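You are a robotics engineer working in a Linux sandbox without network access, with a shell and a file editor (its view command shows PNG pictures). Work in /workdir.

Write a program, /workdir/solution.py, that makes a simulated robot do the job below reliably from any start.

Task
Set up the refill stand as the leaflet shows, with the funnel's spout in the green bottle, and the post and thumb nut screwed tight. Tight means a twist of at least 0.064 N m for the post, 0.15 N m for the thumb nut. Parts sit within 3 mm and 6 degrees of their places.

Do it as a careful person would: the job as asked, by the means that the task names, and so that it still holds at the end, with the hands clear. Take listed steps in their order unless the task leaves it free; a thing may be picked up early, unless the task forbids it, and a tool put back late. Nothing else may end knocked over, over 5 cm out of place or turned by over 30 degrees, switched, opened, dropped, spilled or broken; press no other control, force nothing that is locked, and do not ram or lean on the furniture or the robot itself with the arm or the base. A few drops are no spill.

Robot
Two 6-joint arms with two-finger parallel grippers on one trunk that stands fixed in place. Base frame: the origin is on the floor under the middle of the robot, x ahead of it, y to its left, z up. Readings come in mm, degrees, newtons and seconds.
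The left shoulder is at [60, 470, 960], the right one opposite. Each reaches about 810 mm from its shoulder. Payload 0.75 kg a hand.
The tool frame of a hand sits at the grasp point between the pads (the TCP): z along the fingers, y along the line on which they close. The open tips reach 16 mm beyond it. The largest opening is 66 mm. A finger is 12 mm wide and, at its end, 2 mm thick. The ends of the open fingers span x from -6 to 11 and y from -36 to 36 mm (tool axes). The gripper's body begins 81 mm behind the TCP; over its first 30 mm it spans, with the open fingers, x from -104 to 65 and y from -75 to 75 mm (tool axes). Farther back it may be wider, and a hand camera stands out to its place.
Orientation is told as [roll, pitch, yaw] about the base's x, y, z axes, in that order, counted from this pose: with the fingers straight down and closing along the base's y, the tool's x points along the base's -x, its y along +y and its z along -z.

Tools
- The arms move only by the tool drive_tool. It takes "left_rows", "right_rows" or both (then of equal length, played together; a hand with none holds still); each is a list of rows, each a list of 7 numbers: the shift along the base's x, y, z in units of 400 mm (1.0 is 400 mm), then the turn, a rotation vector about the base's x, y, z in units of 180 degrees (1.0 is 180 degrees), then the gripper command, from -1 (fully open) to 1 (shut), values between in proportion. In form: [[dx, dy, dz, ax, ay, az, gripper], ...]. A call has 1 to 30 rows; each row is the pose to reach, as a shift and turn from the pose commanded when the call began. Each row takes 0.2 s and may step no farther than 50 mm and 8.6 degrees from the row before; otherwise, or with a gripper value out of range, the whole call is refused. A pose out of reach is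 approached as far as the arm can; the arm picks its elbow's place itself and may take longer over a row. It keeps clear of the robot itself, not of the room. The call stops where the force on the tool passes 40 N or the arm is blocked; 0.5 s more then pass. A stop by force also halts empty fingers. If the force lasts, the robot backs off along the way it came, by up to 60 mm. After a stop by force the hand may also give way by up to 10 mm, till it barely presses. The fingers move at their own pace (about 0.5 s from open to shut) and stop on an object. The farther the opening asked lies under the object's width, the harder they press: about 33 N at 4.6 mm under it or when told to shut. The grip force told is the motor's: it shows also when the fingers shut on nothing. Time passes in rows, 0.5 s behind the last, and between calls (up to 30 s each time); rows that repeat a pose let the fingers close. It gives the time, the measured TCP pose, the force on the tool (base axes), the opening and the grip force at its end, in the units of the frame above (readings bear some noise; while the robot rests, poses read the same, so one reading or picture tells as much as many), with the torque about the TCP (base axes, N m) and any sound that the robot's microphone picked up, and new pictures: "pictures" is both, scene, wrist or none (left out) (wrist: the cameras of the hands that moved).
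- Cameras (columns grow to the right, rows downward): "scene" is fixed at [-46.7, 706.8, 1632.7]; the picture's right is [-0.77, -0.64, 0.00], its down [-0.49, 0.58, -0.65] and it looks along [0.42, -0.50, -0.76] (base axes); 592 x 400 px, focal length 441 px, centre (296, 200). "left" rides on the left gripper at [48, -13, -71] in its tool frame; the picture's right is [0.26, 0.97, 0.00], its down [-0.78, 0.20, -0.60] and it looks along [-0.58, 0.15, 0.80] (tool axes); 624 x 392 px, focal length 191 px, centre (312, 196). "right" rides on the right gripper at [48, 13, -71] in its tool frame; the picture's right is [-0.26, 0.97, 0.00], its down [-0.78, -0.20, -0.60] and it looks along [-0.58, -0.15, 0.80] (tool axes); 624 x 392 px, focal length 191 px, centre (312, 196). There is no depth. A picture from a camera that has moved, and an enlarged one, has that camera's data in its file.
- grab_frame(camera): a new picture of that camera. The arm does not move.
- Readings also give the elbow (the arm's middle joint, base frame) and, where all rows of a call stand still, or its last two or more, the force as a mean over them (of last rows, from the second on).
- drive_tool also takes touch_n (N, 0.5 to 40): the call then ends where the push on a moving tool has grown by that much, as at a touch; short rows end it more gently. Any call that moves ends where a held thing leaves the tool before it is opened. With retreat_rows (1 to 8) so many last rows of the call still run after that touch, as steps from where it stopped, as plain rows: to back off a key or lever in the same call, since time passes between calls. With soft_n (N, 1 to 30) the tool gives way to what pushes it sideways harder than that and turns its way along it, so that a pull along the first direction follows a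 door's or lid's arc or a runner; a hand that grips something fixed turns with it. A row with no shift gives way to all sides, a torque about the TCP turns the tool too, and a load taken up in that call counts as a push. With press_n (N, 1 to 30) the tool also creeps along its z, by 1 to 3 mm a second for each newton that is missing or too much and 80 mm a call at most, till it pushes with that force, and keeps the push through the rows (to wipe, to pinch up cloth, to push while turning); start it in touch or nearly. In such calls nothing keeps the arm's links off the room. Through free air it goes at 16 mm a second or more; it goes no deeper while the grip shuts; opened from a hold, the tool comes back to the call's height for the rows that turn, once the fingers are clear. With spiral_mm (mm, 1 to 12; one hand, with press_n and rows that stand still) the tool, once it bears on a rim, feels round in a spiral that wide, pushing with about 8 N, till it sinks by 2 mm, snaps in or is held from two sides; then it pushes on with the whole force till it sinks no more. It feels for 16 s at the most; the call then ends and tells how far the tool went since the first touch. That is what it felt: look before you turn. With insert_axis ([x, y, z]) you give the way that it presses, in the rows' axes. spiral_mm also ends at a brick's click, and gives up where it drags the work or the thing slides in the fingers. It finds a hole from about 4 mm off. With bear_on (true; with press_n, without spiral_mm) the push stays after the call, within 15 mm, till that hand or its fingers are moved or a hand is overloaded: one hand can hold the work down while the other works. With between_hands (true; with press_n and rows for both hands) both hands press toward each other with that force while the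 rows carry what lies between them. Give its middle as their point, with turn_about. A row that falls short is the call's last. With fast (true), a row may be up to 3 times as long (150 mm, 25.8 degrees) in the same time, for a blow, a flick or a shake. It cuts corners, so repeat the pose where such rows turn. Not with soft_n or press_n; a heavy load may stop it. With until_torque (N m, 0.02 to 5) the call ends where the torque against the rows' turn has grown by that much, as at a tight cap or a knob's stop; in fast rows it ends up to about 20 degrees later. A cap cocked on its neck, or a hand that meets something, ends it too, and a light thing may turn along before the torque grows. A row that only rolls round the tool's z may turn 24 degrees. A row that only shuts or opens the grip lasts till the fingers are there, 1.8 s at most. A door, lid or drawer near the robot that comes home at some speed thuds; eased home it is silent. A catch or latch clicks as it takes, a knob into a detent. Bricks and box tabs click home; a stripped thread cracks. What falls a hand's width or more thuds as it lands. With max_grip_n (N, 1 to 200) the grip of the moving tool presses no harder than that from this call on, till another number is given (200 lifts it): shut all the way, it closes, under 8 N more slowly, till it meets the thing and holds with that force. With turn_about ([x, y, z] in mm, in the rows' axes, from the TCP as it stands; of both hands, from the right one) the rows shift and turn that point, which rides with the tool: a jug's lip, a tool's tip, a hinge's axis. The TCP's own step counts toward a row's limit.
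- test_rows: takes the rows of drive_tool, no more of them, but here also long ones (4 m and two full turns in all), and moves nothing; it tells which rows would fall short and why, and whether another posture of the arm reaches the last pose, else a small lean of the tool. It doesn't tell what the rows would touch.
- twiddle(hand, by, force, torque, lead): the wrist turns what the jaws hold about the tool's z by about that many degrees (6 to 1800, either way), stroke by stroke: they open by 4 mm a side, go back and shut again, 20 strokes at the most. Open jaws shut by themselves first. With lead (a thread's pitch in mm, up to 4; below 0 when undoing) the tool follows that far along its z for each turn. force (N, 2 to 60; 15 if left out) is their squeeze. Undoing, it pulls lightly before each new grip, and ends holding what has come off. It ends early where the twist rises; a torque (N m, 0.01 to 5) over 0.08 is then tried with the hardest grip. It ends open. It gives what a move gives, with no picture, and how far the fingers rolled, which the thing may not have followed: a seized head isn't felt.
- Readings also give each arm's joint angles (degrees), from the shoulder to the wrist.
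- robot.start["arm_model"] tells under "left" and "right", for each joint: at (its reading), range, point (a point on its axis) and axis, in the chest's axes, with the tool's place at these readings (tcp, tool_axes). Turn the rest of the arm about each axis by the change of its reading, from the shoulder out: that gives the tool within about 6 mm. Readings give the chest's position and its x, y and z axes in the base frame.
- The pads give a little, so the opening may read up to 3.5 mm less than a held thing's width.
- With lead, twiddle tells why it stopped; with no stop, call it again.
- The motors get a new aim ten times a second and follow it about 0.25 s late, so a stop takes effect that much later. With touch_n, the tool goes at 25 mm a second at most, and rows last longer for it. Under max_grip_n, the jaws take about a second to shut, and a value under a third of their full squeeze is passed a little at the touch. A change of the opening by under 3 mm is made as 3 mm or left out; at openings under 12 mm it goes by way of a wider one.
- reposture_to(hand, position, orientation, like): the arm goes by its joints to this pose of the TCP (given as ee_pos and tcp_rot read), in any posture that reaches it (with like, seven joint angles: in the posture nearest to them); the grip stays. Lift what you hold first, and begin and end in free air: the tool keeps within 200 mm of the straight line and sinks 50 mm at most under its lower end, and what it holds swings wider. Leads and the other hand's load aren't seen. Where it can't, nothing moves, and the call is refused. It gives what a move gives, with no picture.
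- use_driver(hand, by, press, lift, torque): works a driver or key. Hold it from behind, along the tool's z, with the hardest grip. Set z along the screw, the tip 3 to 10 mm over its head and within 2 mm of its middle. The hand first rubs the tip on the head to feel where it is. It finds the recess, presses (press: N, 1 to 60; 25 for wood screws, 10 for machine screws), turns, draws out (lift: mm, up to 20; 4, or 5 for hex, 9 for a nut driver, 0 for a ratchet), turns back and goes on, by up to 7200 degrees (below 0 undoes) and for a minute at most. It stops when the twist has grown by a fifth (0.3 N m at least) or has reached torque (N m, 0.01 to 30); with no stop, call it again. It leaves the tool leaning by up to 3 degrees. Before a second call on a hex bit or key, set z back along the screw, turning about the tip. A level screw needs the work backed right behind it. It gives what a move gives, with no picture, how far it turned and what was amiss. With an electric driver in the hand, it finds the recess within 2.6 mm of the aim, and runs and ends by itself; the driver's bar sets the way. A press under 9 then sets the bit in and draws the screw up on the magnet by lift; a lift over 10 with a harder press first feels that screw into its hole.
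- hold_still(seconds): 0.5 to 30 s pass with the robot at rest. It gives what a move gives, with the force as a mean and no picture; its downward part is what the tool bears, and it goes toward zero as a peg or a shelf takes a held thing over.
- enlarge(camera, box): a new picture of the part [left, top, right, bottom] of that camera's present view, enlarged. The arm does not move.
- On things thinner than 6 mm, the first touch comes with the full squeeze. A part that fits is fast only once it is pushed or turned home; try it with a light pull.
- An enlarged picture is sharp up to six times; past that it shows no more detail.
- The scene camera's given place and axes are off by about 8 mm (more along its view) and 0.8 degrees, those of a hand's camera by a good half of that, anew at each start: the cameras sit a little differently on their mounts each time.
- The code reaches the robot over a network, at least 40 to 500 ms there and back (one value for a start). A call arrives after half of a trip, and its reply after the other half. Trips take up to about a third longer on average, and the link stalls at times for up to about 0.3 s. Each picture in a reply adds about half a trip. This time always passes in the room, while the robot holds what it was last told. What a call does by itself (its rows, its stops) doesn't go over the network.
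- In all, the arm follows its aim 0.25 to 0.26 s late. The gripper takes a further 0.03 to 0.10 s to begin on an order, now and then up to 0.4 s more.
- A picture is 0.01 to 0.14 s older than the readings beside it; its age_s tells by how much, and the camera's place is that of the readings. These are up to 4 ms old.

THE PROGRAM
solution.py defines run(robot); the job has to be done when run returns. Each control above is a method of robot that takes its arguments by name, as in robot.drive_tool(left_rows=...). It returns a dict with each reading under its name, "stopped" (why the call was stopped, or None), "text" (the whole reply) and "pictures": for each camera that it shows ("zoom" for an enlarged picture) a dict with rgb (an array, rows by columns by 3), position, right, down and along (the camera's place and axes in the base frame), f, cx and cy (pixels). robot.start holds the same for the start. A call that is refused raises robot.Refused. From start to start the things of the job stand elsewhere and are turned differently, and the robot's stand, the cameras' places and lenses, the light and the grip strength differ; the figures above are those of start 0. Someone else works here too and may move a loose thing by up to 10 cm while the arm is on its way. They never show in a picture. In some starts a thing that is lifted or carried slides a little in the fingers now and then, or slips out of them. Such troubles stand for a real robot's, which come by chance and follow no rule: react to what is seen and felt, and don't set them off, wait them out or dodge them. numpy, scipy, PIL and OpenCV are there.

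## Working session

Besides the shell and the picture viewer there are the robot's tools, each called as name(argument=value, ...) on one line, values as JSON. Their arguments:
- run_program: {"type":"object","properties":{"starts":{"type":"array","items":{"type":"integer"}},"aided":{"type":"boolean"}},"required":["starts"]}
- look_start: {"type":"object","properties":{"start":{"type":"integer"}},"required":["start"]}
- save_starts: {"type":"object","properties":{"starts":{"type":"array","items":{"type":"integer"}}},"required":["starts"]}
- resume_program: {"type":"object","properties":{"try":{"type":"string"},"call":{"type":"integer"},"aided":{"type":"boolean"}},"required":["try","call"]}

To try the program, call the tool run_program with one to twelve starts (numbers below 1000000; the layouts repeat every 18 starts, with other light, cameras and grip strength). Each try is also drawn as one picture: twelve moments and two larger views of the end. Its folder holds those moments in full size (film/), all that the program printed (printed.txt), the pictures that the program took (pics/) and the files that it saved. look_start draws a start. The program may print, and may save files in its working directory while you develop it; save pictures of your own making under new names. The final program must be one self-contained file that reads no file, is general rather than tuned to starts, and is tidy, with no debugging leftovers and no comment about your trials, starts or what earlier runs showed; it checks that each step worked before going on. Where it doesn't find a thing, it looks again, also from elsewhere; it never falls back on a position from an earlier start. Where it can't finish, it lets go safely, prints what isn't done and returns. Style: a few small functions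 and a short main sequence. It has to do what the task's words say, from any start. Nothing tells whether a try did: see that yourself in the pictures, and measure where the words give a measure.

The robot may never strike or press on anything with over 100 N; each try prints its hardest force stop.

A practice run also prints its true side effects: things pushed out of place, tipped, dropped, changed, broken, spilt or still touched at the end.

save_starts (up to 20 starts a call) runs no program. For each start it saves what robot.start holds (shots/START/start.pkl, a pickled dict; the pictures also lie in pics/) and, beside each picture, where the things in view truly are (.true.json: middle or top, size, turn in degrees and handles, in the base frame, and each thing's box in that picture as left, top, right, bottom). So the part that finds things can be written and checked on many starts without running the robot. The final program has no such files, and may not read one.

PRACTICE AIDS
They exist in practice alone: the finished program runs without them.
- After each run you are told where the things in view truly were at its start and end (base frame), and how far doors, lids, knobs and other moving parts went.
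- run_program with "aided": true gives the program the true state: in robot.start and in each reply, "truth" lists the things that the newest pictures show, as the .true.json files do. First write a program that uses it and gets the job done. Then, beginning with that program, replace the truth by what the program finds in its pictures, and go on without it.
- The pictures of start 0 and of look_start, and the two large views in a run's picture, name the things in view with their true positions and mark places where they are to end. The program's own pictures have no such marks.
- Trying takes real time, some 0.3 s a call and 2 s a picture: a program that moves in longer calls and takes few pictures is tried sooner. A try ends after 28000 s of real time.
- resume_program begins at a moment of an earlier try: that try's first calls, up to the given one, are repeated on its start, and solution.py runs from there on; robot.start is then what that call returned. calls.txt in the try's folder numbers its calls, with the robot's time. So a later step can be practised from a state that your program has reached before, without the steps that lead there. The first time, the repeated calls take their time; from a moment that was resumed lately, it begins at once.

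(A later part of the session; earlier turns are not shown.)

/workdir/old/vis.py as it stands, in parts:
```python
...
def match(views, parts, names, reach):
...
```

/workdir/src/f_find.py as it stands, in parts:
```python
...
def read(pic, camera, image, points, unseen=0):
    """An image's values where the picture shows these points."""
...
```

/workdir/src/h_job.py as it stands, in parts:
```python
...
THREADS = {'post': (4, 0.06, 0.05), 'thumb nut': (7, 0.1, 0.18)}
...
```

```bash
cd /workdir; cat src/f_find.py; cat exp2.py exp3.py exp4.py; cat tools/lg.py
```

```text
# ---------------------------------------------------------------- finding the things

# Mean and spread of log(red / green), log(blue / green) and log(brightness).
TINTS = {'wood': (.37, -.85, 4.5, .055, .2, .3), 'board': (-.11, 0, 4.6, .03, .03, .25),
         'teal': (-.23, -.07, 4.5, .06, .04, .3), 'black': (.02, -.09, 3.5, .08, .08, .3),
         'grey': (0, -.08, 4.25, .04, .04, .22), 'white': (.03, -.14, 4.95, .04, .05, .3),
         'glare': (0, -.03, 5.5, .05, .15, .12), 'red': (.74, -.19, 4.4, .2, .1, .45),
         'yellow': (.19, -.9, 4.8, .055, .35, .5), 'green': (-.45, -.67, 4.1, .15, .17, .4),
         'brass': (.29, -1.1, 3.85, .09, .25, .27), 'blue': (-.4, .35, 4.2, .12, .12, .5)}
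LOOKS = {'post board': ['board'], 'funnel board': ['board'], 'leaflet': ['white', 'glare'], 'foot': ['teal'],
         'post': ['grey', 'white', 'glare', 'black'], 'sleeve': ['black'], 'cup': ['yellow'], 'bottle': ['green'],
         'ring arm': ['red'], 'thumb nut': ['yellow', 'glare', 'brass'], 'funnel': ['white', 'glare', 'grey'],
         'strainer': ['blue'], 'lid': ['grey']}
# The ways in which things rest, as they are laid out and, besides, after a fall.
RESTS = {'leaflet': [ry(29)], 'bottle': [ry(0), ry(90)], 'funnel': [ry(0), ry(71)], 'thumb nut': [ry(0), ry(22)]}
FALLEN = {'post': [ry(90)], 'sleeve': [ry(90)], 'cup': [ry(90), ry(180)], 'thumb nut': [ry(90)], 'funnel': [ry(180)],
          'strainer': [ry(90), ry(180)], 'lid': [ry(138.5), ry(180)],
          'ring arm': [ry(pitch) @ turn([roll, 0, 0]) for pitch, roll in ((-6.6, 90), (-6.6, -90), (12.9, 180))]}
LEANING = [ry(62), ry(118)]  # the post, with one end up on something
YAWS = {'leaflet': range(-30, 31, 3), 'foot': range(0, 360, 6), 'ring arm': range(0, 360, 8),
        **{board: range(-120, -59, 4) for board in BOARDS}}
REGIONS = {'post board': ((240, 560), (-450, -150)), 'funnel board': ((240, 560), (0, 350)),
           'leaflet': ((500, 800), (-150, 400))}
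WORKTOP = (190, 680), (-600, 460)


def floor_at(belief, places):
    """The height of the table, a board or the foot under each place."""
    height = np.full(np.shape(places)[:-1], TABLE)
    for slab in filter(belief.__contains__, (*BOARDS, 'foot')):
        corner = SHAPES[slab][0][1][1]
        height[(np.abs(apply(inv(belief[slab]), places)) < corner)[..., :2].all(-1)] = TABLE + corner[2]
    return height


def grid(x, y, step):
    return np.mgrid[x[0]:x[1] + 0.1:step, y[0]:y[1] + 0.1:step, 0:1].reshape(3, -1).T


def read(pic, camera, image, points, unseen=0):
    """An image's values where the picture shows these points."""
    uv = pic.pixels(apply(inv(camera), points)).reshape(-1, 2)
    values, shown = np.full((len(uv),) + image.shape[2:], unseen, np.float32), np.nonzero(pic.shows(uv))[0]
    for k in range(0, len(shown), 30000):
        values[shown[k:k + 30000]] = sample(image, uv[None, shown[k:k + 30000]])[0]
    return values.reshape(points.shape[:-1] + image.shape[2:])


def tint_shares(pic, camera):
    """How likely each pixel is to have each tint. The table and the boards tell the camera's colour cast."""
    r, g, b = np.log(cv2.GaussianBlur(pic.rgb.astype(np.float32), (0, 0), 0.9) + 8).transpose(2, 0, 1)
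    x, tints = np.dstack([r - g, b - g, (r + g + b) / 3]), np.array(list(TINTS.values()), np.float32)
    top = read(pic, camera, x, grid((250, 500), (-450, 350), 6) + TABLE * UP)
    for width in (2, 1.5, 1):
        miss = top[:, None] - tints[:2, :3]
        w = np.exp(-0.5 * ((miss / tints[:2, 3:] / width) ** 2).sum(2))[..., None] / tints[:2, 3:] ** 2
        cast = (w * miss).sum((0, 1)) / (w.sum((0, 1)) + 10 / tints[1, 3:] ** 2)
        x, top = x - cast, top - cast
    like = np.array([np.exp(-0.5 * (((x - t[:3]) / t[3:]) ** 2).sum(2)) for t in tints])
    return dict(zip(TINTS, like / (like.sum(0) + 0.02)))


class Clues:
    """What a wide picture tells of one thing: where its colour is, and where edges are."""

    def __init__(self, belief, pic, name):
        self.belief, self.pic, self.name, self.camera = belief, pic, name, belief.camera(pic)[0]
        pic.shares = pic.shares or tint_shares(pic, self.camera)
        size = np.ptp(SKIN[name], axis=0).max()
        self.step, blur = 3 + size / 35, 1 + size / 140
        self.blinds = {n: T for n, T in belief.world().items() if n != 'leaflet' and name in GRIPS}
        self.colour = sum(pic.shares[t] for t in LOOKS[name])
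        if name == 'post':
            self.blob = 1.5 * np.maximum(0, cv2.blur(self.colour, (7, 7)) - cv2.blur(self.colour, (35, 35)))
        else:
            self.blob = self.colour * (1 - 0.7 * cv2.blur(self.colour, (int(size * 2),) * 2))
        soft = cv2.GaussianBlur(pic.soft, (0, 0), blur)
        gv, gu = np.gradient(3 * soft - 2 * soft.mean(2, keepdims=True), axis=(0, 1))
        doubled = np.dstack([(gu * gu - gv * gv).mean(2), 2 * (gu * gv).mean(2)])
        strength = norm(doubled, axis=2, keepdims=True) + 1e-6
        self.edges = doubled / strength * np.minimum(np.sqrt(strength) * blur / 7, 1)

    def at(self, image, points, unseen=0):
        return read(self.pic, self.camera, image, points, unseen)

    def places(self, rest):
        """Where, over the table and before the leaflet, the thing's middle may be."""
        places, eye, shares = grid(*REGIONS.get(self.name, WORKTOP), self.step), self.camera[:3, 3], self.pic.shares
        height = SKIN[self.name] @ rest[2]
        places[:, 2] = TABLE
        if self.name not in REGIONS:
            places[:, 2] = floor_at(self.belief, places)
            top = cv2.blur(shares['wood'] + shares['board'] + shares['teal'], (61, 61))
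            places = places[self.at(top, places, 1) > 0.2] + UP * (height.mean() - height.min())
            places = places[self.at(cv2.dilate(self.blob, np.ones((11, 11))), places) > 0.25]
            if 'leaflet' in self.belief:
                return places[first_hit('leaflet', self.belief['leaflet'], eye, places - eye) > 1.03]
            return places
        return places + UP * (height.mean() - height.min())

    def guesses(self, rests):
        """Poses in which the thing would cover most of its colour."""
        middle, out = SKIN[self.name].mean(0), []
        body, sign = SKIN[self.name][np.linspace(0, len(SKIN[self.name]) - 1, 50).astype(int)], np.ones(50)
        if self.name == 'leaflet':
            body = np.array(list(itertools.product([0], np.linspace(-228, 228, 16), (-18, 14, 50))))
            sign = np.where((np.abs(body[:, 1]) < 210) & (body[:, 2] > 0), 1., -1.)
        for rest in rests:
            places, found = self.places(rest), []
            yaws = YAWS.get(self.name, range(0, 360, 12) if abs(rest[2, 2]) < 0.99 else [0])
            for R in (rz(yaw) @ rest for yaw in yaws if len(places)):
                cover = self.at(self.blob, places[:, None] + (body - middle) @ R.T, 0.15) @ sign
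                for _ in range(2 if len(yaws) > 1 else 10):
                    k = cover.argmax()
                    found.append((cover[k], pose(places[k] - R @ middle, R)))
                    cover[norm(places - places[k], axis=1) < 25] = 0
            out += [T for cover, T in sorted(found, key=lambda f: -f[0])[:40] if cover > 0.5 * max(f[0] for f in found)]
        return out

    def beside(self, e, way):
        """Points just outside (way 1) or inside (way -1) of these edges."""
        return e[:, :3] + way * e[:, 6:9] / norm(e[:, 6:9], axis=1, keepdims=True) * self.step / 1.5

    def support(self, T, shifts):
        """The sum of how well edges and colour bear out the thing's edges, for each shift of T; and their weight."""
        e, normal = visible_edges(self.pic, self.camera, self.name, {**self.blinds, self.name: T})
        weight, outline = 0.4 + 0.6 * e[:, 9], e[e[:, 9] > 0]
        doubled = np.c_[normal[:, 0] ** 2 - normal[:, 1] ** 2, 2 * normal.prod(1)] * weight[:, None]
        inside, outside = (self.at(self.colour, apply(T, self.beside(outline, way)) + shifts) for way in (-1, 1))
        along = (self.at(self.edges, apply(T, e[:, :3]) + shifts) * doubled).sum((1, 2))
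        if not len(outline):
            return 0 * along, weight.sum()
        return 0.6 * along + 0.4 * (inside * (1 - 0.6 * outside)).mean(1) * weight.sum(), weight.sum()

    def inner_colour(self, T):
        """How much of the thing's colour there is at each point just inside its outline."""
        e = visible_edges(self.pic, self.camera, self.name, {**self.blinds, self.name: T})[0]
        return self.at(self.colour, apply(T, self.beside(e[e[:, 9] > 0], -1)))


def clues(belief, pics, name):
    return [Clues(belief, pic, name) for pic in pics]


def rank(views, guesses, reach=3, parts=2):
    """The guessed poses, each shifted by a few steps to where it fits best, with their scores; the likeliest first."""
    span = -reach * views[0].step, reach * views[0].step
    shifts, tried, ranked = grid(span, span, views[0].step / parts)[:, None], [], []
    for T in guesses:
        if all(np.abs(between(T, G) / [8, 8, 4, 1, 1, 1]).max() > 1 for G in tried):
            tried.append(T)
            votes = [view.support(T, shifts) for view in views]
            score = sum(v[0] for v in votes) / (sum(v[1] for v in votes) + 10)
            ranked.append((score.max(), shift(T, shifts[score.argmax(), 0])))
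    return sorted(ranked, key=lambda r: -r[0])


def refine_post(belief, views, T):
    """The best pose near that of the lying post: turned a little or end for end, level or propped on what is under it."""
    skin, centre = SKIN['post'], SKIN['post'].mean(0)
    others = cKDTree(np.vstack([apply(P, SKIN[n]) for n, P in belief.world().items() if n not in BOARDS]))
    for yaws in (-4, 0, 4), (-1.5, 0, 1.5, 180), (0, 180):
        options = []
        for yaw in yaws:
            poses = [pose(apply(T, centre), rz(yaw) @ T[:3, :3] @ ry(pitch)) @ pose(-centre) for pitch in range(-8, 9)]
            lifts = [(floor_at(belief, points) - points[:, 2]).max() for points in (apply(P, skin) for P in poses)]
            options += poses[8], shift(poses[np.argmin(lifts)], min(lifts) * UP)
        score, T = max(((score - 0.1 * (others.query(apply(P, skin * UP))[0].min() < 4), P)
                        for score, P in rank(views, options, 4, 4)), key=lambda r: r[0])
    return score, T


def tie(belief, pics, name):
    """Brings the errors of the arm that took the pictures roughly into line with a thing that the other arm found."""
    (T, J), (C, Jc) = belief.locate(name), belief.camera(pics[0])
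    score, seen = rank(clues(belief, pics, name), [T], 7)[0]
    D = (J - carry(Jc, T[:3, 3] - C[:3, 3]))[:2]
    note('tie', score, (seen - T)[:2, 3])
    belief.x += belief.P @ D.T @ np.linalg.solve(D @ belief.P @ D.T, (seen - T)[:2, 3]) * (score > 0.33)
    observe(belief, pics, [name], 5)


def grown(name, T, by):
    """A thing's skin at pose T, moved outward from its middle."""
    outward = SKIN[name] - SKIN[name].mean(0)
    return apply(T, SKIN[name] + by * outward / norm(outward, axis=1, keepdims=True))


def rest_spread(belief, name, T):
    """How far a thing may be off a guess: little in height and lean where it stands on a level floor."""
    if name in BOARDS or abs(T[2, 2]) > 0.99 and not np.ptp(floor_at(belief, grown(name, T, 6))):
        return [30, 30, 0.3, 0.3, 0.3, 8]
    return [30, 30, 3, 8, 8, 8]


def overlaps(belief, name):
    """Whether a part would take up the room of another thing, or lie within one."""
    world, around = {n: T for n, T in belief.world().items() if n != name}, [rz(a)[:, 0] for a in range(0, 360, 60)]
    others = np.vstack([apply(T, SKIN[n]) for n, T in world.items()])
    gaps = cKDTree(others[others[:, 2] > TABLE + BOARD + 3]).query(apply(belief[name], SKIN[name]))[0]
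    return (gaps < 4.5).mean() > 0.3 or any(
        first_hit(n, T, middle(belief, name), np.array(around)).max() < 60 for n, T in world.items())


def plausible(belief, views, name):
    """1 for a thing that has its colour; less where it lacks it, and for a part that would be sunk into the floor."""
    colour, core = np.concatenate([view.inner_colour(belief[name]) for view in views]), grown(name, belief[name], -3)
    sunk = (np.minimum(floor_at(belief, core), TABLE + BOARD) - core[:, 2]).max() * (name in GRIPS)
    return min(1, 0.6 + 2 * colour.sum() / max(1, len(colour))) * np.interp(sunk, [1.5, 4.5], [1, 0.78])


def try_rests(belief, views, name, rests, tries, best):
    """The score and the state for a thing resting anywhere in one of these ways, or the best so far if that is as good."""
    start, to_beat, pics = belief.state(), best[0] + 0.07 * bool(best[1]), [view.pic for view in views]
    ranked = rank(views, [T for view in views for T in view.guesses(rests)])
    if name == 'post':
        ranked = sorted((refine_post(belief, views, T) if abs(T[2, 2]) < 0.1 else (score, T) for score, T in ranked[:8]),
                        key=lambda r: -r[0])
    for score, T in ranked[:tries]:
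        if score > max(0.33, 0.85 * ranked[0][0]):
            belief.put(name, T, rest_spread(belief, name, T))
            share = likeness(belief, fit(belief, pics, belief.family(name), 3 + np.ptp(SKIN[name], axis=0).max() / 50), name)
            share *= min(1, 0.5 + score) * plausible(belief, views, name)
            if share > max(best[0], to_beat) and not (name in GRIPS and overlaps(belief, name)):
                best = share, belief.state()
            belief.restore(start)
    return best


def find(belief, pics, name, hints=(), fallen=False):
    """Searches the pictures for a thing, round the hinted poses first, and puts it into the belief if it is found."""
    belief.anchor.pop(name, None)
    start, best, views = belief.state(), (0.5 + 0.05 * fallen, None), clues(belief, pics, name)
    for T in hints:
        belief.put(name, T, np.full(6, 0.5))
        share, state = search(belief, pics, name, [2, 2, 3.5, 7, 7, 3] if fallen else [1.5, 1.5, 2, 1.5, 1.5, 3])
        belief.restore(state)
        note('hint', name, share, plausible(belief, views, name))
        best = max(best, (share * plausible(belief, views, name), state), key=lambda b: b[0])
        belief.restore(start)
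    if best[0] <= SURE + (0.06 if fallen else -0.08):
        best = try_rests(belief, views, name, RESTS.get(name, [ry(0)]) + FALLEN.get(name, []) * fallen, 4 + 4 * fallen, best)
    if best[0] < SURE and fallen and name == 'post':
        best = try_rests(belief, views, name, LEANING, 6, best)
    belief.restore(best[1] or start)
    if best[1] and fallen:
        proves_flipped(belief, pics, name)
    note('find', name, round(best[0], 2))
    return best[0] * bool(best[1])


STEPS[:] = STEPS[:STEPS.index(('screw', 'thumb nut')) + 1]
_mount0 = Job.mount
def _mount1(self, name):
    if name == 'thumb nut' and not getattr(self, 'faked', 0):
        self.faked = 1; turn_over(self.belief, name); note('FAKED FLIP')
    _mount0(self, name)
Job.mount = _mount1
# practice only: drops a few parts in mid carry
_travel0 = Arm.travel
_DROP = {}
def _travel1(self, T, extra=()):
    if not _DROP:
        _DROP['rng'] = rng = np.random.default_rng(int(self.robot.start['pictures']['scene']['rgb'].sum()) % 100000)
        _DROP['todo'] = set(rng.choice([n for n in SEATS if n != 'thumb nut'], 2, replace=False)) | {'thumb nut'}
        note('WILL DROP', _DROP['todo'])
    if self.held in _DROP['todo']:
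        _DROP['todo'].discard(self.held)
        path = plan_way(self, T, extra); k = max(1, int(len(path) * _DROP['rng'].uniform(0.1, 0.8)))
        self.play(path[:k]); note('DROPPING', self.held, k, len(path), self.tool[:3, 3])
        self.fingers(min(66, self.gap + 10)); self.pause(); self.fingers(0); self.pause()
        raise Trouble('the %s arm stopped: faked slip' % self.side)
    return _travel0(self, T, extra)
Arm.travel = _travel1
_keep = _travel1
def _travel2(self, T, extra=()):
    if not _DROP:
        _DROP['rng'] = rng = np.random.default_rng(int(self.robot.start['pictures']['scene']['rgb'].sum()) % 100000 + 7)
        _DROP['todo'] = {'ring arm', str(rng.choice(['post', 'funnel', 'strainer', 'lid']))}
    return _keep(self, T, extra)
Arm.travel = _travel2
_mount0 = Job.mount
def _mount1(self, name):
    if name == 'thumb nut' and not getattr(self, 'faked', 0):
        self.faked = 1; turn_over(self.belief, name); note('FAKED FLIP')
    _mount0(self, name)
Job.mount = _mount1
import sys,glob,re
d=glob.glob('/workdir/runs/%s*'%sys.argv[1].replace(':','_start'))
d=[x for x in d if ':' not in sys.argv[1] or x.endswith('_start'+sys.argv[1].split(':')[1])][0]
a,b=(int(v) for v in (sys.argv[2:4] or (0,99999)));pat=sys.argv[4] if len(sys.argv)>4 else '.';neg=pat.startswith('!')
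for l in open(d+'/log.txt'):
    m=re.match(r'\[(\d+) \d+s \d+r\] *(.*)',l)
    if m and a<=int(m[1])<=b and bool(re.search(pat.lstrip('!'),m[2]))!=neg:
        t=re.sub(r'np\.\w+\(([^)]*)\)',r'\1',m[2]);t=re.sub(r'(\d\.\d\d)\d+',r'\1',t);t=re.sub(r'(\d\d\.\d)\d',r'\1',t);t=re.sub(r' +',' ',t).replace('[ ','[').replace(' ]',']').replace('.0,',',').replace('.0]',']').replace(':0.',':.')
        print(m[1],t[:190])
```

```bash
cd /workdir; cat > t93.py <<'E'
import glob,re,collections
rows=collections.defaultdict(list)
for d in sorted(glob.glob('runs/0[3-5]*_start*')):
    try: L=open(d+'/log.txt').read().splitlines()
    except Exception: continue
    held=None;seen=[]
    for i,l in enumerate(L):
        m=re.match(r'\[(\d+) \d+s \d+r\] *(.*)',l)
        if not m: continue
        t=m[2]
        if t.startswith('plan '):
            held=re.match(r'plan (.*?) \(',t)[1];seen=[]
        if t.startswith('seen ['):
            v=re.findall(r'-?\d+\.?\d*',t);seen.append(float(v[2]))
        if t.startswith('sits ') and seen and held and t.startswith('sits '+held):
            v=re.findall(r'-?\d+\.?\d*',t)
            rows[held].append((d[5:],len(seen),seen[-1],float(v[2])));seen=[]
for n in ('post','thumb nut'):
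    print(n,len(rows[n]),collections.Counter(r[1] for r in rows[n]))
    for r in rows[n]:
        if r[2]>3.3: print('  ',r)
E
python3 t93.py; python3 tools/lg.py 059:156 0 99999 'plan|seen|sits|TROUBLE|STEP|DROP|lined' | tail -60
```

```text
post 104 Counter({1: 79, 2: 12, 3: 5, 4: 3, 5: 2, 6: 1, 8: 1, 16: 1})
   ('044_start127', 3, 5.33, 18.06)
   ('044_start127', 8, 10.95, 18.01)
   ('044_start129', 2, 20.85, 6.27)
   ('047_start129', 3, 4.78, 4.75)
   ('059_start154', 16, 50.11, -6.8)
thumb nut 102 Counter({1: 79, 3: 10, 2: 5, 6: 2, 5: 2, 10: 1, 7: 1, 14: 1, 9: 1})
   ('055_start145', 1, 3.47, -6.02)
   ('059_start156', 7, 6.54, 8.72)
380 plan cup (21.7, 'left') 30.0 58 None
412 lined up 1.00 [0.02 -0.44 8.29] 0.45 [0. 0. 0.]
416 seen [-1.2 1.56 5.25] 0.27
421 lined up 1.00 [0.94 -0.88 7.33] 2.68 [0.84 -1.09 0.]
432 seen [0.39 -0.53 1.28] 0.55
438 sits cup [0.64 -0.7 1.4] 0.47 -119.2
439 STEP mount bottle
439 sits bottle [360.1 195.4 -5.85] 0.74 -64.0
439 plan bottle (8.54, 'left') 30.0 38 None
475 lined up 1.00 [0.12 0.75 19.6] 0.40 [0. 0. 0.]
482 seen [-0.9 -5.88 17.4] 4.86
494 lined up 1.00 [0.55 3.13 19.8] 0.94 [0.63 2.5 0.]
501 seen [1.5 4.75 18.4] 1.60
510 lined up 1.00 [-0.46 -0.24 22.4] 0.83 [-0.42 -0.82 0.]
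524 seen [-0.15 0.17 -1.05] 1.20
530 sits bottle [0.36 -0.84 -1.45] 0.43 -42.6
531 STEP mount ring arm
531 sits ring arm [-5.72 153.9 -126.5] 1.04 88.8
531 plan ring arm (5.53, 'right') 0.00 28 None
552 DROPPING ring arm 17 38 [440.3 -235.4 986.7]
556 TROUBLE the right arm stopped: faked slip None
573 STEP mount ring arm
573 sits ring arm [-11.4 72.9 -131.3] 8.37 166.0
573 plan ring arm (17.1, 'right') 30.0 28 None
606 lined up 1.00 [-0.27 -0.45 50.6] 1.38 [0. 0. 0.]
618 seen [-1.38 -0.4 1.1] 1.08
624 sits ring arm [-1.37 -0.14 1.] 1.28 1.37
625 STEP mount thumb nut
625 sits thumb nut [70.8 224.1 -149.4] 178.7 153.5
625 plan thumb nut (8.47, 'left') 60.0 28 relay
625 plan thumb nut (3.48, 'right') 180.0 28 None
681 lined up 1.00 [-0.24 -0.55 13.4] 0.65 [0. 0. 0.]
691 seen [-1.91 -3.16 7.93] 2.59
703 lined up 1.00 [0.54 1.81 13.9] 4.88 [1.34 2.21 0.]
710 seen [-0.06 2.41 13.3] 2.91
720 lined up 1.00 [1.63 0.78 13.4] 2.39 [1.38 0.53 0.]
727 seen [1.56 -2.52 12.6] 5.03
739 lined up 1.00 [-0.94 1.19 12.7] 3.36 [0.29 2.29 0.]
746 seen [-0.25 1.34 13.9] 1.40
755 lined up 1.00 [0.28 1.2 13.1] 3.59 [0.47 1.35 0.]
762 seen [-2.32 1.33 14.6] 4.56
769 lined up 1.00 [2.32 0.8 14.2] 3.95 [2.09 0.42 0.]
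777 seen [4.38 -2.1 12.4] 6.84
789 lined up 1.00 [-0.63 3.29 15.1] 2.90 [-0.97 1.89 0.]
799 seen [-0.83 3.24 6.54] 1.30
805 sits thumb nut [36.3 -34.2 8.72] 5.45 -29.1
805 TROUBLE the thumb nut does not sit right thumb nut
853 TROUBLE the thumb nut is not found thumb nut
898 TROUBLE the thumb nut is not found thumb nut
943 TROUBLE the thumb nut is not found thumb nut
988 TROUBLE the thumb nut is not found thumb nut
1033 TROUBLE the thumb nut is not found thumb nut
1078 TROUBLE the thumb nut is not found thumb nut
1123 TROUBLE the thumb nut is not found thumb nut
1168 TROUBLE the thumb nut is not found thumb nut
1213 TROUBLE the thumb nut is not found thumb nut
1258 TROUBLE the thumb nut is not found thumb nut
1303 TROUBLE the thumb nut is not found thumb nut
1348 TROUBLE the thumb nut is not found thumb nut
1393 TROUBLE the thumb nut is not found thumb nut
```

```bash
cd /workdir; cat > e.py <<'E'
from tools.sub import sub
sub('h',"(0.6 if attempt else 0.33)","(0.6 if attempt and name not in THREADS else 0.33)")
E
python3 e.py; python3 tools/lg.py 059:161 0 99999 'plan|find|hint|sits|TROUBLE|STEP|DROP|flip|again|review' | awk '/DROPPING strainer/{p=1} p' | head -50; cat src/d_belief.py | sed -n 100,244p
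```

```text
1048 DROPPING strainer 5 14 [351.2 99.1 980.7]
1052 TROUBLE the left arm stopped: faked slip None
1068 review strainer {funnelB:.81 postB:.80 foot:.71 cup:.82 bottle:.71 strainer:.24 funnel:.74 lid:.70 sleeve:.81 ringarm:.76}
1068 review strainer {funnelB:.81 postB:.80 foot:.72 cup:.82 bottle:.71 strainer:.24 funnel:.73 lid:.69 sleeve:.81 ringarm:.77}
1068 hint strainer 0.27 0.69
1068 hint strainer 0.66 0.60
1068 find strainer 0.62
1068 STEP mount strainer
1068 sits strainer [-145.1 46.0 -135.5] 177.1 -98.7
1068 plan strainer (8.50, 'right') 10.0 58 relay
1068 plan strainer (7.83, 'left') 165.0 52 None
1080 TROUBLE the strainer is not gripped strainer
1094 review strainer {funnelB:.83 postB:.67 foot:.79 cup:.81 bottle:.75 funnel:.52 lid:.70 sleeve:.80 strainer:.67}
1094 review strainer {funnelB:.83 postB:.69 foot:.79 cup:.81 bottle:.76 funnel:.52 lid:.70 sleeve:.80 strainer:.67}
1094 hint strainer 0.69 0.78
1094 hint strainer 0 0.60
1094 find strainer 0.66
1094 STEP mount strainer
1094 sits strainer [-146.9 47.2 -163.2] 7.19 58.5
1094 plan strainer (16.1, 'left') 10.0 58 None
1098 again strainer 0.51
1098 TROUBLE the strainer is not where it was strainer
1111 review strainer {funnelB:.81 postB:.76 foot:.79 cup:.80 bottle:.77 lid:.69 sleeve:.82 ringarm:.68 strainer:.68}
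1111 review strainer {funnelB:.81 postB:.76 foot:.78 cup:.80 bottle:.77 lid:.69 sleeve:.83 ringarm:.69 strainer:.66}
1111 hint strainer 0.70 0.78
1111 hint strainer 0 0.60
1111 find strainer 0.66
1111 STEP mount strainer
1111 sits strainer [-146.1 46.1 -159.9] 0.95 78.4
1111 plan strainer (16.1, 'left') 10.0 58 None
1115 again strainer 0.39
1115 TROUBLE the strainer is not where it was strainer
1128 review strainer {funnelB:.79 foot:.79 cup:.81 bottle:.72 lid:.68 sleeve:.52 strainer:.62}
1128 review strainer {funnelB:.80 foot:.79 cup:.81 bottle:.72 lid:.68 sleeve:.52 strainer:.63}
1128 hint strainer 0.72 0.78
1128 hint strainer 0 0.60
1128 find strainer 0.68
1128 STEP mount strainer
1128 sits strainer [-146.7 46.1 -159.9] 0.94 69.9
1128 plan strainer (16.1, 'left') 10.0 58 None
1132 again strainer 0.44
1132 TROUBLE the strainer is not where it was strainer
1145 review strainer {funnelB:.80 foot:.76 cup:.82 bottle:.78 lid:.67 strainer:.63}
1145 review strainer {funnelB:.80 foot:.77 cup:.82 bottle:.78 lid:.67 strainer:.65}
1145 hint strainer 0.72 0.78
1145 hint strainer 0 0.60
1145 find strainer 0.69
1145 STEP mount strainer
1145 sits strainer [-146.8 46.4 -160] 0.94 71.1
1145 plan strainer (16.1, 'left') 10.0 58 None
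        self.P[:, k] *= kept
        self.loosen(side, WANDER * np.sqrt(1 - kept ** 2))
        self.looked_at[side] = self.motors[side]

    def motors_for(self, side, T):
        """The motor angles that truly bring the tool to T."""
        errors, q = self.x[self.slot[side]], inverse(side, T)
        B = true_tool(side, q - errors[:6], errors)[1]
        q = inverse(side, nudge(T, -B[:, 10:] @ errors[10:])) - errors[:6]
        return q - jacobian(side, q)[1] * np.r_[0, errors[6:10], 0]


def middle(belief, name):
    return apply(belief[name], SKIN[name].mean(0))


class Trace:
    """A thing's edges in one picture, with the colour steps near each."""

    def __init__(self, belief, pic, name, world, camera):
        self.pic, self.name = pic, name
        self.e, self.normal = visible_edges(pic, camera[0], name, world)
        if len(self.e):
            self.at, D, self.scale = self.project(belief.locate(name), camera)
            self.doubt = np.sqrt(((D @ belief.P) * D).sum(1).mean()) / self.scale

    def project(self, thing, camera):
        """How far along their normals the edges lie, how that moves with the state, and the pixels per mm."""
        (T, J), (C, Jc) = thing, camera
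        P = apply(T, self.e[:, :3])
        local = apply(inv(C), P)
        z, self.uv = local[:, 2:], self.pic.pixels(local)
        d = self.pic.f / z * np.c_[self.normal, -(self.normal * local[:, :2]).sum(1) / z[:, 0]] @ C[:3, :3].T
        D = np.c_[d, np.radians(np.cross(P - T[:3, 3], d))] @ (J - carry(Jc, T[:3, 3] - C[:3, 3]))
        return (self.uv * self.normal).sum(1), D, self.pic.f / np.median(z)

    def gather(self, width):
        offset, self.weight = self.pic.peaks(self.uv, self.normal, int(min(2.5 * width * self.scale, 62)) + 12)
        self.place, self.width = self.at[:, None] + offset, width

    def pull(self, belief, camera, narrowing):
        """The normal equations by which the colour steps pull on the state."""
        at, D, scale = self.project(belief.locate(self.name), camera)
        width, miss = max(0.2, self.width * narrowing) * scale, self.place - at[:, None]
        w = self.weight * np.exp(-0.5 * (miss / np.hypot(width, 0.7)) ** 2)
        total = w.sum(1) + 1e-9
        self.found = total / (total + 0.15)
        W = self.found * (0.5 + 0.5 * self.e[:, 9]) / (0.25 + 0.25 * width ** 2) / max(1, len(at) / 50)
        return D.T @ (D * W[:, None]), D.T @ (W * (w * miss).sum(1) / total)


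def fit(belief, pics, names, widest=16):
    """Updates the belief till the things' edges lie on the pictures'; gives each one's share of outline found."""
    prior, info = belief.x.copy(), np.linalg.inv(belief.P)
    for stage in range(5):
        world, cameras = belief.world(), {p: belief.camera(p) for p in pics}
        traces = [t for t in (Trace(belief, p, n, world, cameras[p]) for p in pics for n in names) if len(t.e) > 5]
        for t in traces:
            t.gather(min(1.3 * t.doubt + 0.3, widest) / 3 ** stage)
        last = all(t.width < 0.5 for t in traces)
        for narrowing in np.geomspace(1, 0.33, 5):
            H, g, cameras = info.copy(), info @ (prior - belief.x), {p: belief.camera(p) for p in pics}
            for t in traces:
                dH, dg = t.pull(belief, cameras[t.pic], narrowing)
                H, g = H + dH, g + dg
            belief.x += np.linalg.solve(H, g) * (1 if last else 1.3)
        if last:
            break
    belief.P = np.linalg.inv(H)
    found = {n: np.concatenate([t.found[t.e[:, 9] > 0] for t in traces if t.name == n] + [[]]) for n in names}
    return {n: f.mean() for n, f in found.items() if len(f) >= 15}


def observe(belief, pics, names, widest=16):
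    """Like fit, but what does not look as it should is left out of the update."""
    before, names = belief.state(), [n for n in names if n in belief]
    scores = fit(belief, pics, names, widest)
    good = [n for n in scores if scores[n] > LIKE]
    if len(good) < len(scores):
        belief.restore(before)
        scores.update(fit(belief, pics, good, widest))
    return scores


def evidence(belief, pics, name, rims_above=None):
    """How many more of a thing's edge points, inner ones too, are found in the pictures than are missed."""
    total = 0
    for pic in pics:
        trace = Trace(belief, pic, name, belief.world(), belief.camera(pic))
        if len(trace.e):
            trace.gather(0.4)
            trace.pull(belief, belief.camera(pic), 0.5)
            total += ((trace.found - 0.5) * (not rims_above or (trace.e[:, 2] > rims_above) * (trace.e[:, 5] == 0))).sum()
    return total


def follow_slide(belief, pics):
    """The held post has much the same outline however far it has slid down in the fingers; its upper rims tell."""
    start, T = belief.state(), belief['post']
    best = max(0, evidence(belief, pics[:1], 'post', 140) + 2), start
    for slide in range(-3, 37, 3):
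        belief.put('post', T @ pose(-slide * UP), [2, 1, 1, 1.5, 3, 1.5], belief.anchor['post'][0])
        if fit(belief, pics, ['post'], 3).get('post', 0) > SURE:
            best = max(best, (evidence(belief, pics[:1], 'post', 140), belief.state()), key=lambda b: b[0])
        belief.restore(start)
    belief.restore(best[1])
    note('slide', best[0], (inv(T) @ belief['post'])[2, 3])


def turn_over(belief, name):
    T = belief[name] @ pose(SKIN[name][:, 2].max() * UP, ry(180))
    belief.put(name, T, np.full(6, 1.5), belief.anchor[name][0])


def proves_flipped(belief, pics, name):
    """The cup and the strainer have much the same outline either way up; turns one over if its inner edges say so."""
    if name in ('cup', 'strainer'):
        start, before = belief.state(), evidence(belief, pics, name)
        turn_over(belief, name)
        if fit(belief, pics, [name], 3).get(name, 0) > SURE and evidence(belief, pics, name) > before + 2:
            note('FLIPPED', name, before, evidence(belief, pics, name))
            return True
        belief.restore(start)
    return False


def likeness(belief, scores, name, unseen=0):
    """How well a thing and those that ride on it look as they should."""
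    shares = [scores[n] for n in belief.family(name) if n in scores]
    return (np.mean(shares) + shares[0]) / 2 if shares else unseen


def search(belief, pics, name, spread):
    """Fits a thing from several starts round its believed pose. Gives the best score and state; changes nothing."""
    start, best, ways = belief.state(), (-1, None), belief.strays(name, spread).T[np.greater(spread, 3)]
    for seed in [np.zeros(6), *ways, *-ways]:
        if best[0] < 0.72:
            belief.loosen(name, spread)
            belief.x[belief.slot[name]] += 1.3 * seed
            score = likeness(belief, fit(belief, pics, belief.family(name), 6), name)
            best = max(best, (score, belief.state()), key=lambda b: b[0])
            belief.restore(start)
    return best
```

```bash
cd /workdir; cat src/b_shapes.py; cat tools/looks.py; cat devlog.py
```

```text
# ---------------------------------------------------------------- the shapes of the things and of the hand

TABLE, BOARD = 750., 6.
STUD, RECESS = -50., 28.


def lathe(*profile, x=0., y=0.):
    """A body of revolution; the profile is a run of (radius, height)."""
    return 'lathe', np.array([x, y, 0.]), np.array(profile, float)


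def box(x0, x1, y0, y1, z0, z1, bevel=0.5):
    return 'box', np.array([[x0, y0, z0], [x1, y1, z1]], float), bevel


SHAPES = {
    'post board': [box(-95, 95, -105, 105, 0, 6, 2.4),
                   lathe((12, 6), (10.4, 6), (10.4, 50.4), (7.4, 50.8), (7.4, 6), x=-45, y=65)],
    'funnel board': [box(-105, 105, -105, 105, 0, 6, 2.4),
                     lathe((22, 6), (20.2, 6), (20.2, 61.3), (15.4, 61.3), (15.4, 6), x=55, y=60)],
    'leaflet': [box(0, 1.5, -210, 210, 0, 297)],
    'foot': [box(-85, 85, -50, 50, 0, 16, 1.8),
             lathe((6, 16.5), (3.9, 16.5), (3.9, 29.3), (3, 30.3), (0, 30.3), x=STUD),
             lathe((40, 16), (31.3, 16), (29.8, 14.5), (29.8, 10), (0, 10), x=RECESS)],
    'post': [lathe((0, 0), (6, 0), (6, 143.4), (5.4, 144), (4, 144), (4, 165), (3, 166), (0, 166))],
    'sleeve': [lathe((6.5, 0), (11, 0), (11, 117.4), (10.4, 118), (7.5, 118), (6.5, 117), (6.5, 0))],
    'cup': [lathe((0, 0), (28, 0), (29, 1), (29, 23.3), (28.3, 24), (20.9, 24), (19.6, 22.7), (19.6, 4), (0, 4))],
    'bottle': [lathe((0, 0), (17, 0), (19, 2), (19, 78.5), (18.6, 79.9), (9.7, 80.2), (9.7, 92), (7.9, 91.7),
                     (7.9, 70), (0, 70))],
    'ring arm': [lathe((6.4, 0), (13.3, 0), (14, 0.7), (14, 29.4), (13.4, 30), (6.4, 29.5), (6.4, 0)),
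                 lathe((15.5, 0), (23, 0), (23, 10), (15.5, 10), (15.5, 0), x=RECESS - STUD),
                 box(12, 57, -8, 8, 0, 11.3)],
    'thumb nut': [lathe((4.3, 0), (14, 0), (14, 13.2), (13.2, 14), (5.1, 14), (4.3, 13.2), (4.3, 0))],
    'funnel': [lathe((0, 0), (3.8, 0), (4.6, 22), (14.8, 38), (14.8, 46), (16.8, 46), (29, 70), (29, 84),
                     (26.6, 83.5), (26.6, 70.3), (13, 48), (0, 30))],
    'strainer': [lathe((0, 0), (25, 0), (26.1, 1.1), (26.1, 9.5), (29, 9.5), (29, 21), (25, 21), (23.9, 19.9),
                       (23.9, 2), (22, 2), (22, 1), (0, 1))],
    'lid': [lathe((0, 0), (23.3, 0), (23.3, 7.4), (29, 7.4), (29, 9.4), (28.6, 9.8), (6.7, 9.8), (6.7, 17.2), (9, 17.2),
                  (9, 27), (8, 28), (0, 28))],
}
BOARDS = 'post board', 'funnel board'

FINGER_EDGES = np.array([[(-1.6, -0.07, 16), (-23, 5.85, -45)], [(-1.6, -0.07, 16), (8.4, 0, 16.1)],
                         [(8.15, 2.03, 16), (14.2, 15.11, -14)]])
FINGER = [np.array([(-2, 0, 16), (8.5, 0, 16), (8.5, 2, 16), (-2, 2, 16), (-23.5, 5.8, -46), (15.5, 17, -18),
                    (17.5, 5, -46), (-17, 5, -70), (17.5, 5, -62)]),
          np.array([(15.5, 16, -16), (17.5, 30, -24), (18.5, 38, -32), (18.5, 39, -42), (18.5, 30, -62),
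                    (17.5, 5, -62), (-17, 5, -70), (-17, 35, -38)])]
PALM = [np.array(list(itertools.product(*span)), float) for span in (
    [(-24, 34), (-76, 76), (-101, -78)], [(-115, 0), (-25, 25), (-140, -93)], [(30, 66), (-26, 26), (-90, -63)],
    [(-40, 40), (-40, 40), (-230, -95)])]


def surface(shape, step):
    """Points all over a shape, about step apart."""
    out = []
    for kind, a, b in shape:
        if kind == 'box':
            out += itertools.product(*(np.linspace(lo, hi, int((hi - lo) / step) + 2) for lo, hi in a.T))
            continue
        for p, q in zip(b, b[1:]):
            for r, z in np.linspace(p, q, int(norm(q - p) / step) + 1, endpoint=False):
                around = np.linspace(0, 2 * np.pi, 4 * int(1.6 * r / step + 1), endpoint=False)
                out += list(a + np.c_[r * np.cos(around), r * np.sin(around), z + 0 * around])
    return np.array(out)


SKIN = {name: surface(shape, 20 if name == 'leaflet' else 8) for name, shape in SHAPES.items()}


import sys;sys.path.insert(0,'/workdir')
from dev import *
# usage: looks.py rundir call[:which] ...   (which: w wide, z zoom)
run=sys.argv[1];ims=[]
for a in sys.argv[2:]:
    n,_,w=a.partition(':');B,pics,d=load_look(run,int(n))
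    for p in ([pics[0]] if w=='w' else pics[1:] if w=='z' else pics):
        im=draw(p,B.camera(p)[0],B.world(),1);cv2.putText(im,n,(5,20),0,.7,(255,255,255),2);ims.append(im)
if len(ims)>4: ims=[cv2.resize(i,None,fx=.8,fy=.8,interpolation=cv2.INTER_AREA) for i in ims]
save('/workdir/v/a.png',ims,2 if len(ims)<=4 else 3)
import pickle, time as _time
np.set_printoptions(precision=2, suppress=True, linewidth=200)
_SH={'stand foot':'foot','spacer sleeve':'sleeve','ring arm':'ring arm','bottle cup':'cup','refill bottle':'bottle','funnel lid':'lid','thumb nut':'thumb nut','post board':'post board','funnel board':'funnel board','funnel':'funnel','post':'post','strainer':'strainer'}
_LOG=open('log.txt','w');_T0=_time.time();_NOW=[0.,0];_TRUTH={};_LOOKS=[]
def _fmt(w):
    if isinstance(w,dict): return '{'+' '.join('%s:%.2f'%(k.replace(' board','B').replace(' ',''),v) for k,v in w.items())+'}'
    if isinstance(w,(float,np.floating)): return '%.2f'%w
    return str(w)
def note(*words):
    print('[%d %.0fs %.0fr]'%(_NOW[1],_NOW[0],_time.time()-_T0),*map(_fmt,words),file=_LOG,flush=True)
_CAP=[2300]
class _Cap(BaseException): pass
class Spy:
    def __init__(self,robot): self.r=robot;self.start=robot.start;self.Refused=robot.Refused
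    def __getattr__(self,n):
        f=getattr(self.r,n)
        def g(**k):
            r=f(**k);_NOW[1]+=1;_NOW[0]=r.get('time',_NOW[0])
            for t in r.get('truth') or []:
                if t['name'] in _SH and 'size' in t: _TRUTH[_SH[t['name']]]=dict(t,at=_NOW[1])
            if r.get('stopped') and 'torque grew' not in r['stopped']: note('STOPPED',n,r['stopped'])
            for line in r['text'].split('\n'):
                if 'sound' in line or 'heard' in line: note('SOUND',line)
                elif line and not line.startswith(('left_','right_','chest','time','stopped')) and 'joints allow' not in line and n in('drive_tool','reposture_to'): note('TEXT',n,line[:200])
            if _NOW[1]>_CAP[0]: _CAP[0]=1e9;note('CAPPED');raise _Cap()
            return r
        return g
def _draw(pic,cam,world):
    im=pic.rgb.copy()
    for n in world:
        e,_=visible_edges(pic,cam,n,world)
        for uv,o in zip(pic.pixels(apply(inv(cam)@world[n],e[:,:3])),e[:,9]):
            cv2.circle(im,tuple((uv*16).round().astype(int).tolist()),9,(255,0,255) if o else (0,255,255),-1,cv2.LINE_AA,4)
    return im
_look=Arm.look
def _spylook(self,*spots,**k):
    before=self.belief.state()
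    sc=_look(self,*spots,**k);n=_NOW[1]
    note('look',self.side,sc)
    cam=self.belief.camera(self.pics[0])[0]
    pickle.dump(dict(pics=[dict(rgb=cv2.imencode('.png',p.rgb,[16,1])[1],f=p.f,cx=p.centre[0]+.5,cy=p.centre[1]+.5) for p in self.pics],side=self.side,q=self.q,gap=self.gap,before=before,after=self.belief.state(),motors=dict(self.belief.motors),mount=self.belief.mount,truth=dict(_TRUTH)),open('look%04d.pkl'%n,'wb'))
    return sc
Arm.look=_spylook
def compare(B,*names):
    for n in names or list(B.anchor):
        if n in _TRUTH and n in B:
            t=_TRUTH[n];T=B[n];mid=(SKIN[n].max(0)+SKIN[n].min(0))/2
            note('   ',n,'err',apply(T,mid)-t['centre'],'tilt %.1f/%s'%(angle(T[:3,2],UP),t['tilt']),'yaw %.1f/%s'%(bearing(T[:,0]),t['yaw']),t['centre'],'@',t['at'])
def status(a,*w):
    r=a.reply;note(*w,'tool',a.tool[:3,3],'gap',a.gap,'F',r[a.side+'_force'],'M',r[a.side+'_moment'],'grip',r[a.side+'_grasp_force'])
_views=Job.views
def _spyviews(self,side,which):
    pics=_views(self,side,which)
    pickle.dump(dict(pics=[dict(rgb=cv2.imencode('.png',p.rgb,[16,1])[1],f=p.f,cx=p.centre[0]+.5,cy=p.centre[1]+.5,q=p.motors) for p in pics],side=side,gap=self.arms[side].gap,state=self.belief.state(),motors=dict(self.belief.motors),mount=self.belief.mount,truth=dict(_TRUTH)),open('views%04d.pkl'%_NOW[1],'wb'))
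    return pics
Job.views=_spyviews
def checkpoint(J,label):
    J.arms['left'].robot.hold_still(seconds=.5)
    st=dict(belief=J.belief.__dict__,arms={s:{k:v for k,v in a.__dict__.items() if k not in('robot','belief','pics','reply')} for s,a in J.arms.items()},job={k:v for k,v in J.__dict__.items() if k not in('belief','arms')},call=_NOW[1])
    pickle.dump(st,open('state%04d.pkl'%_NOW[1],'wb'));note('CHECKPOINT',label,_NOW[1])
def revive(robot,blob):
    import base64,zlib
    st=pickle.loads(zlib.decompress(base64.b64decode(blob)));J=Job.__new__(Job);J.__dict__.update(st['job']);_NOW[1]=st['call']
    J.belief=Belief();J.belief.__dict__.update(st['belief']);J.arms={}
    for s,d in st['arms'].items():
        a=J.arms[s]=Arm.__new__(Arm);a.__dict__.update(d);a.robot=robot;a.belief=J.belief;a.reply=robot.start
    return J
def _spystep(verb):
    f=getattr(Job,verb)
    def g(self,name):
        f(self,name);self.done.add((verb,name))
        compare(self.belief,*({name:0,'foot':0} if verb not in('survey','inspect') else ()));checkpoint(self,verb+' '+name)
    setattr(Job,verb,g)
for _v in ('survey','position','mount','screw','inspect'): _spystep(_v)
_recover=Job.recover
def _spyrecover(self,lost,failures):
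    self.pending=(lost,failures);checkpoint(self,'trouble');self.pending=None
    try: _recover(self,lost,failures)
    finally: compare(self.belief,*[n for n in self.belief.world() if n==lost or n in _TRUTH and norm(apply(self.belief[n],(SKIN[n].max(0)+SKIN[n].min(0))/2)-_TRUTH[n]['centre'])>12]or['foot'])
Job.recover=_spyrecover
_run=run;_Job=Job
def run(robot):
    global Job
    robot=Spy(robot)
    if 'BLOB' in globals():
        J=revive(robot,BLOB)
        if 'experiment' in globals(): return experiment(J)
        Job=lambda r:J
        if getattr(J,'pending',None):
            with contextlib.suppress(Trouble): J.recover(*J.pending)
    _CAP[0]+=_NOW[1]
    try: _run(robot)
    except _Cap: print('capped')
    finally: note('END cpu',_time.process_time())
```

```bash
cd /workdir; export OMP_NUM_THREADS=1; python3 tools/lg.py 059:161 1066 1116 '!review|hint'; ls runs/059_start161/look10[6-9]*; python3 tools/looks.py 059:161 1073:z 1076:z 1098:z 1115:z 2>&1 | tail -3
```

```text
1068 FLIPPED strainer -14.0 6.96
1068 find strainer 0.62
1068 strainer err [-3.61 -0.7 3.43] tilt 177.9/180 yaw -163.1/-122.0 [361, 154, 766] @ 1068
1068 STEP mount strainer
1068 sits strainer [-145.1 46.0 -135.5] 177.1 -98.7
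1068 aside [480. -110. 750.] None
1068 aside [360. -215. 756.] None
1068 aside [270. 70. 750.] None
1068 aside [360. -275. 756.] None
1068 aside [480. 85. 750.] None
1068 aside [420. -305. 756.] None
1068 plan strainer (8.50, 'right') 10.0 58 relay
1068 plan strainer (7.83, 'left') 165.0 52 None
1072 look left {funnelB:.77 postB:.74 foot:.73 cup:.83 lid:.74 strainer:.77}
1072 aside by strainer 50.0 [-1.9 0.37 -52.5]
1076 look left {funnelB:.77 foot:.74 cup:.79 lid:.75 strainer:.79}
1076 aside by strainer 22 [-0.38 0.2 -21.3]
1080 TROUBLE the strainer is not gripped strainer
1081 CHECKPOINT trouble 1081
1094 FLIPPED strainer 8.62 22.8
1094 find strainer 0.66
1094 strainer err [-3.22 -0.17 -3.08] tilt 6.4/180 yaw -5.9/-122.0 [361, 154, 766] @ 1094
1094 STEP mount strainer
1094 sits strainer [-146.9 47.2 -163.2] 7.19 58.5
1094 plan strainer (16.1, 'left') 10.0 58 None
1098 look left {funnelB:.81 foot:.82 lid:.71 sleeve:.80 strainer:.42}
1098 again strainer 0.51
1098 TROUBLE the strainer is not where it was strainer
1099 CHECKPOINT trouble 1099
1111 find strainer 0.66
1111 strainer err [-3.93 -0.31 0.2] tilt 0.2/180 yaw 14.0/-122.0 [361, 154, 766] @ 1111
1111 STEP mount strainer
1111 sits strainer [-146.1 46.1 -159.9] 0.95 78.4
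1111 plan strainer (16.1, 'left') 10.0 58 None
1115 look left {funnelB:.75 postB:.69 foot:.75 cup:.82 bottle:.66 lid:.75 strainer:.22}
1115 again strainer 0.39
1115 TROUBLE the strainer is not where it was strainer
1116 CHECKPOINT trouble 1116
runs/059_start161/look1072.pkl
runs/059_start161/look1076.pkl
runs/059_start161/look1098.pkl
    d=pickle.load(open(f'{rundir(run)}/look{n:04d}.pkl','rb'));B=Belief();B.restore(d[when]);B.motors=d['motors'];B.mount=d['mount']
                  ~~~~^^^^^^^^^^^^^^^^^^^^^^^^^^^^^^^^^^^^^^^
FileNotFoundError: [Errno 2] No such file or directory: '/workdir/runs/059_start161/look1073.pkl'
```

```bash
cd /workdir; export OMP_NUM_THREADS=1; python3 tools/looks.py 059:161 1072:z 1076:z 1098:z 1115:z 2>&1 | tail -3
```

```text
(no output)
```

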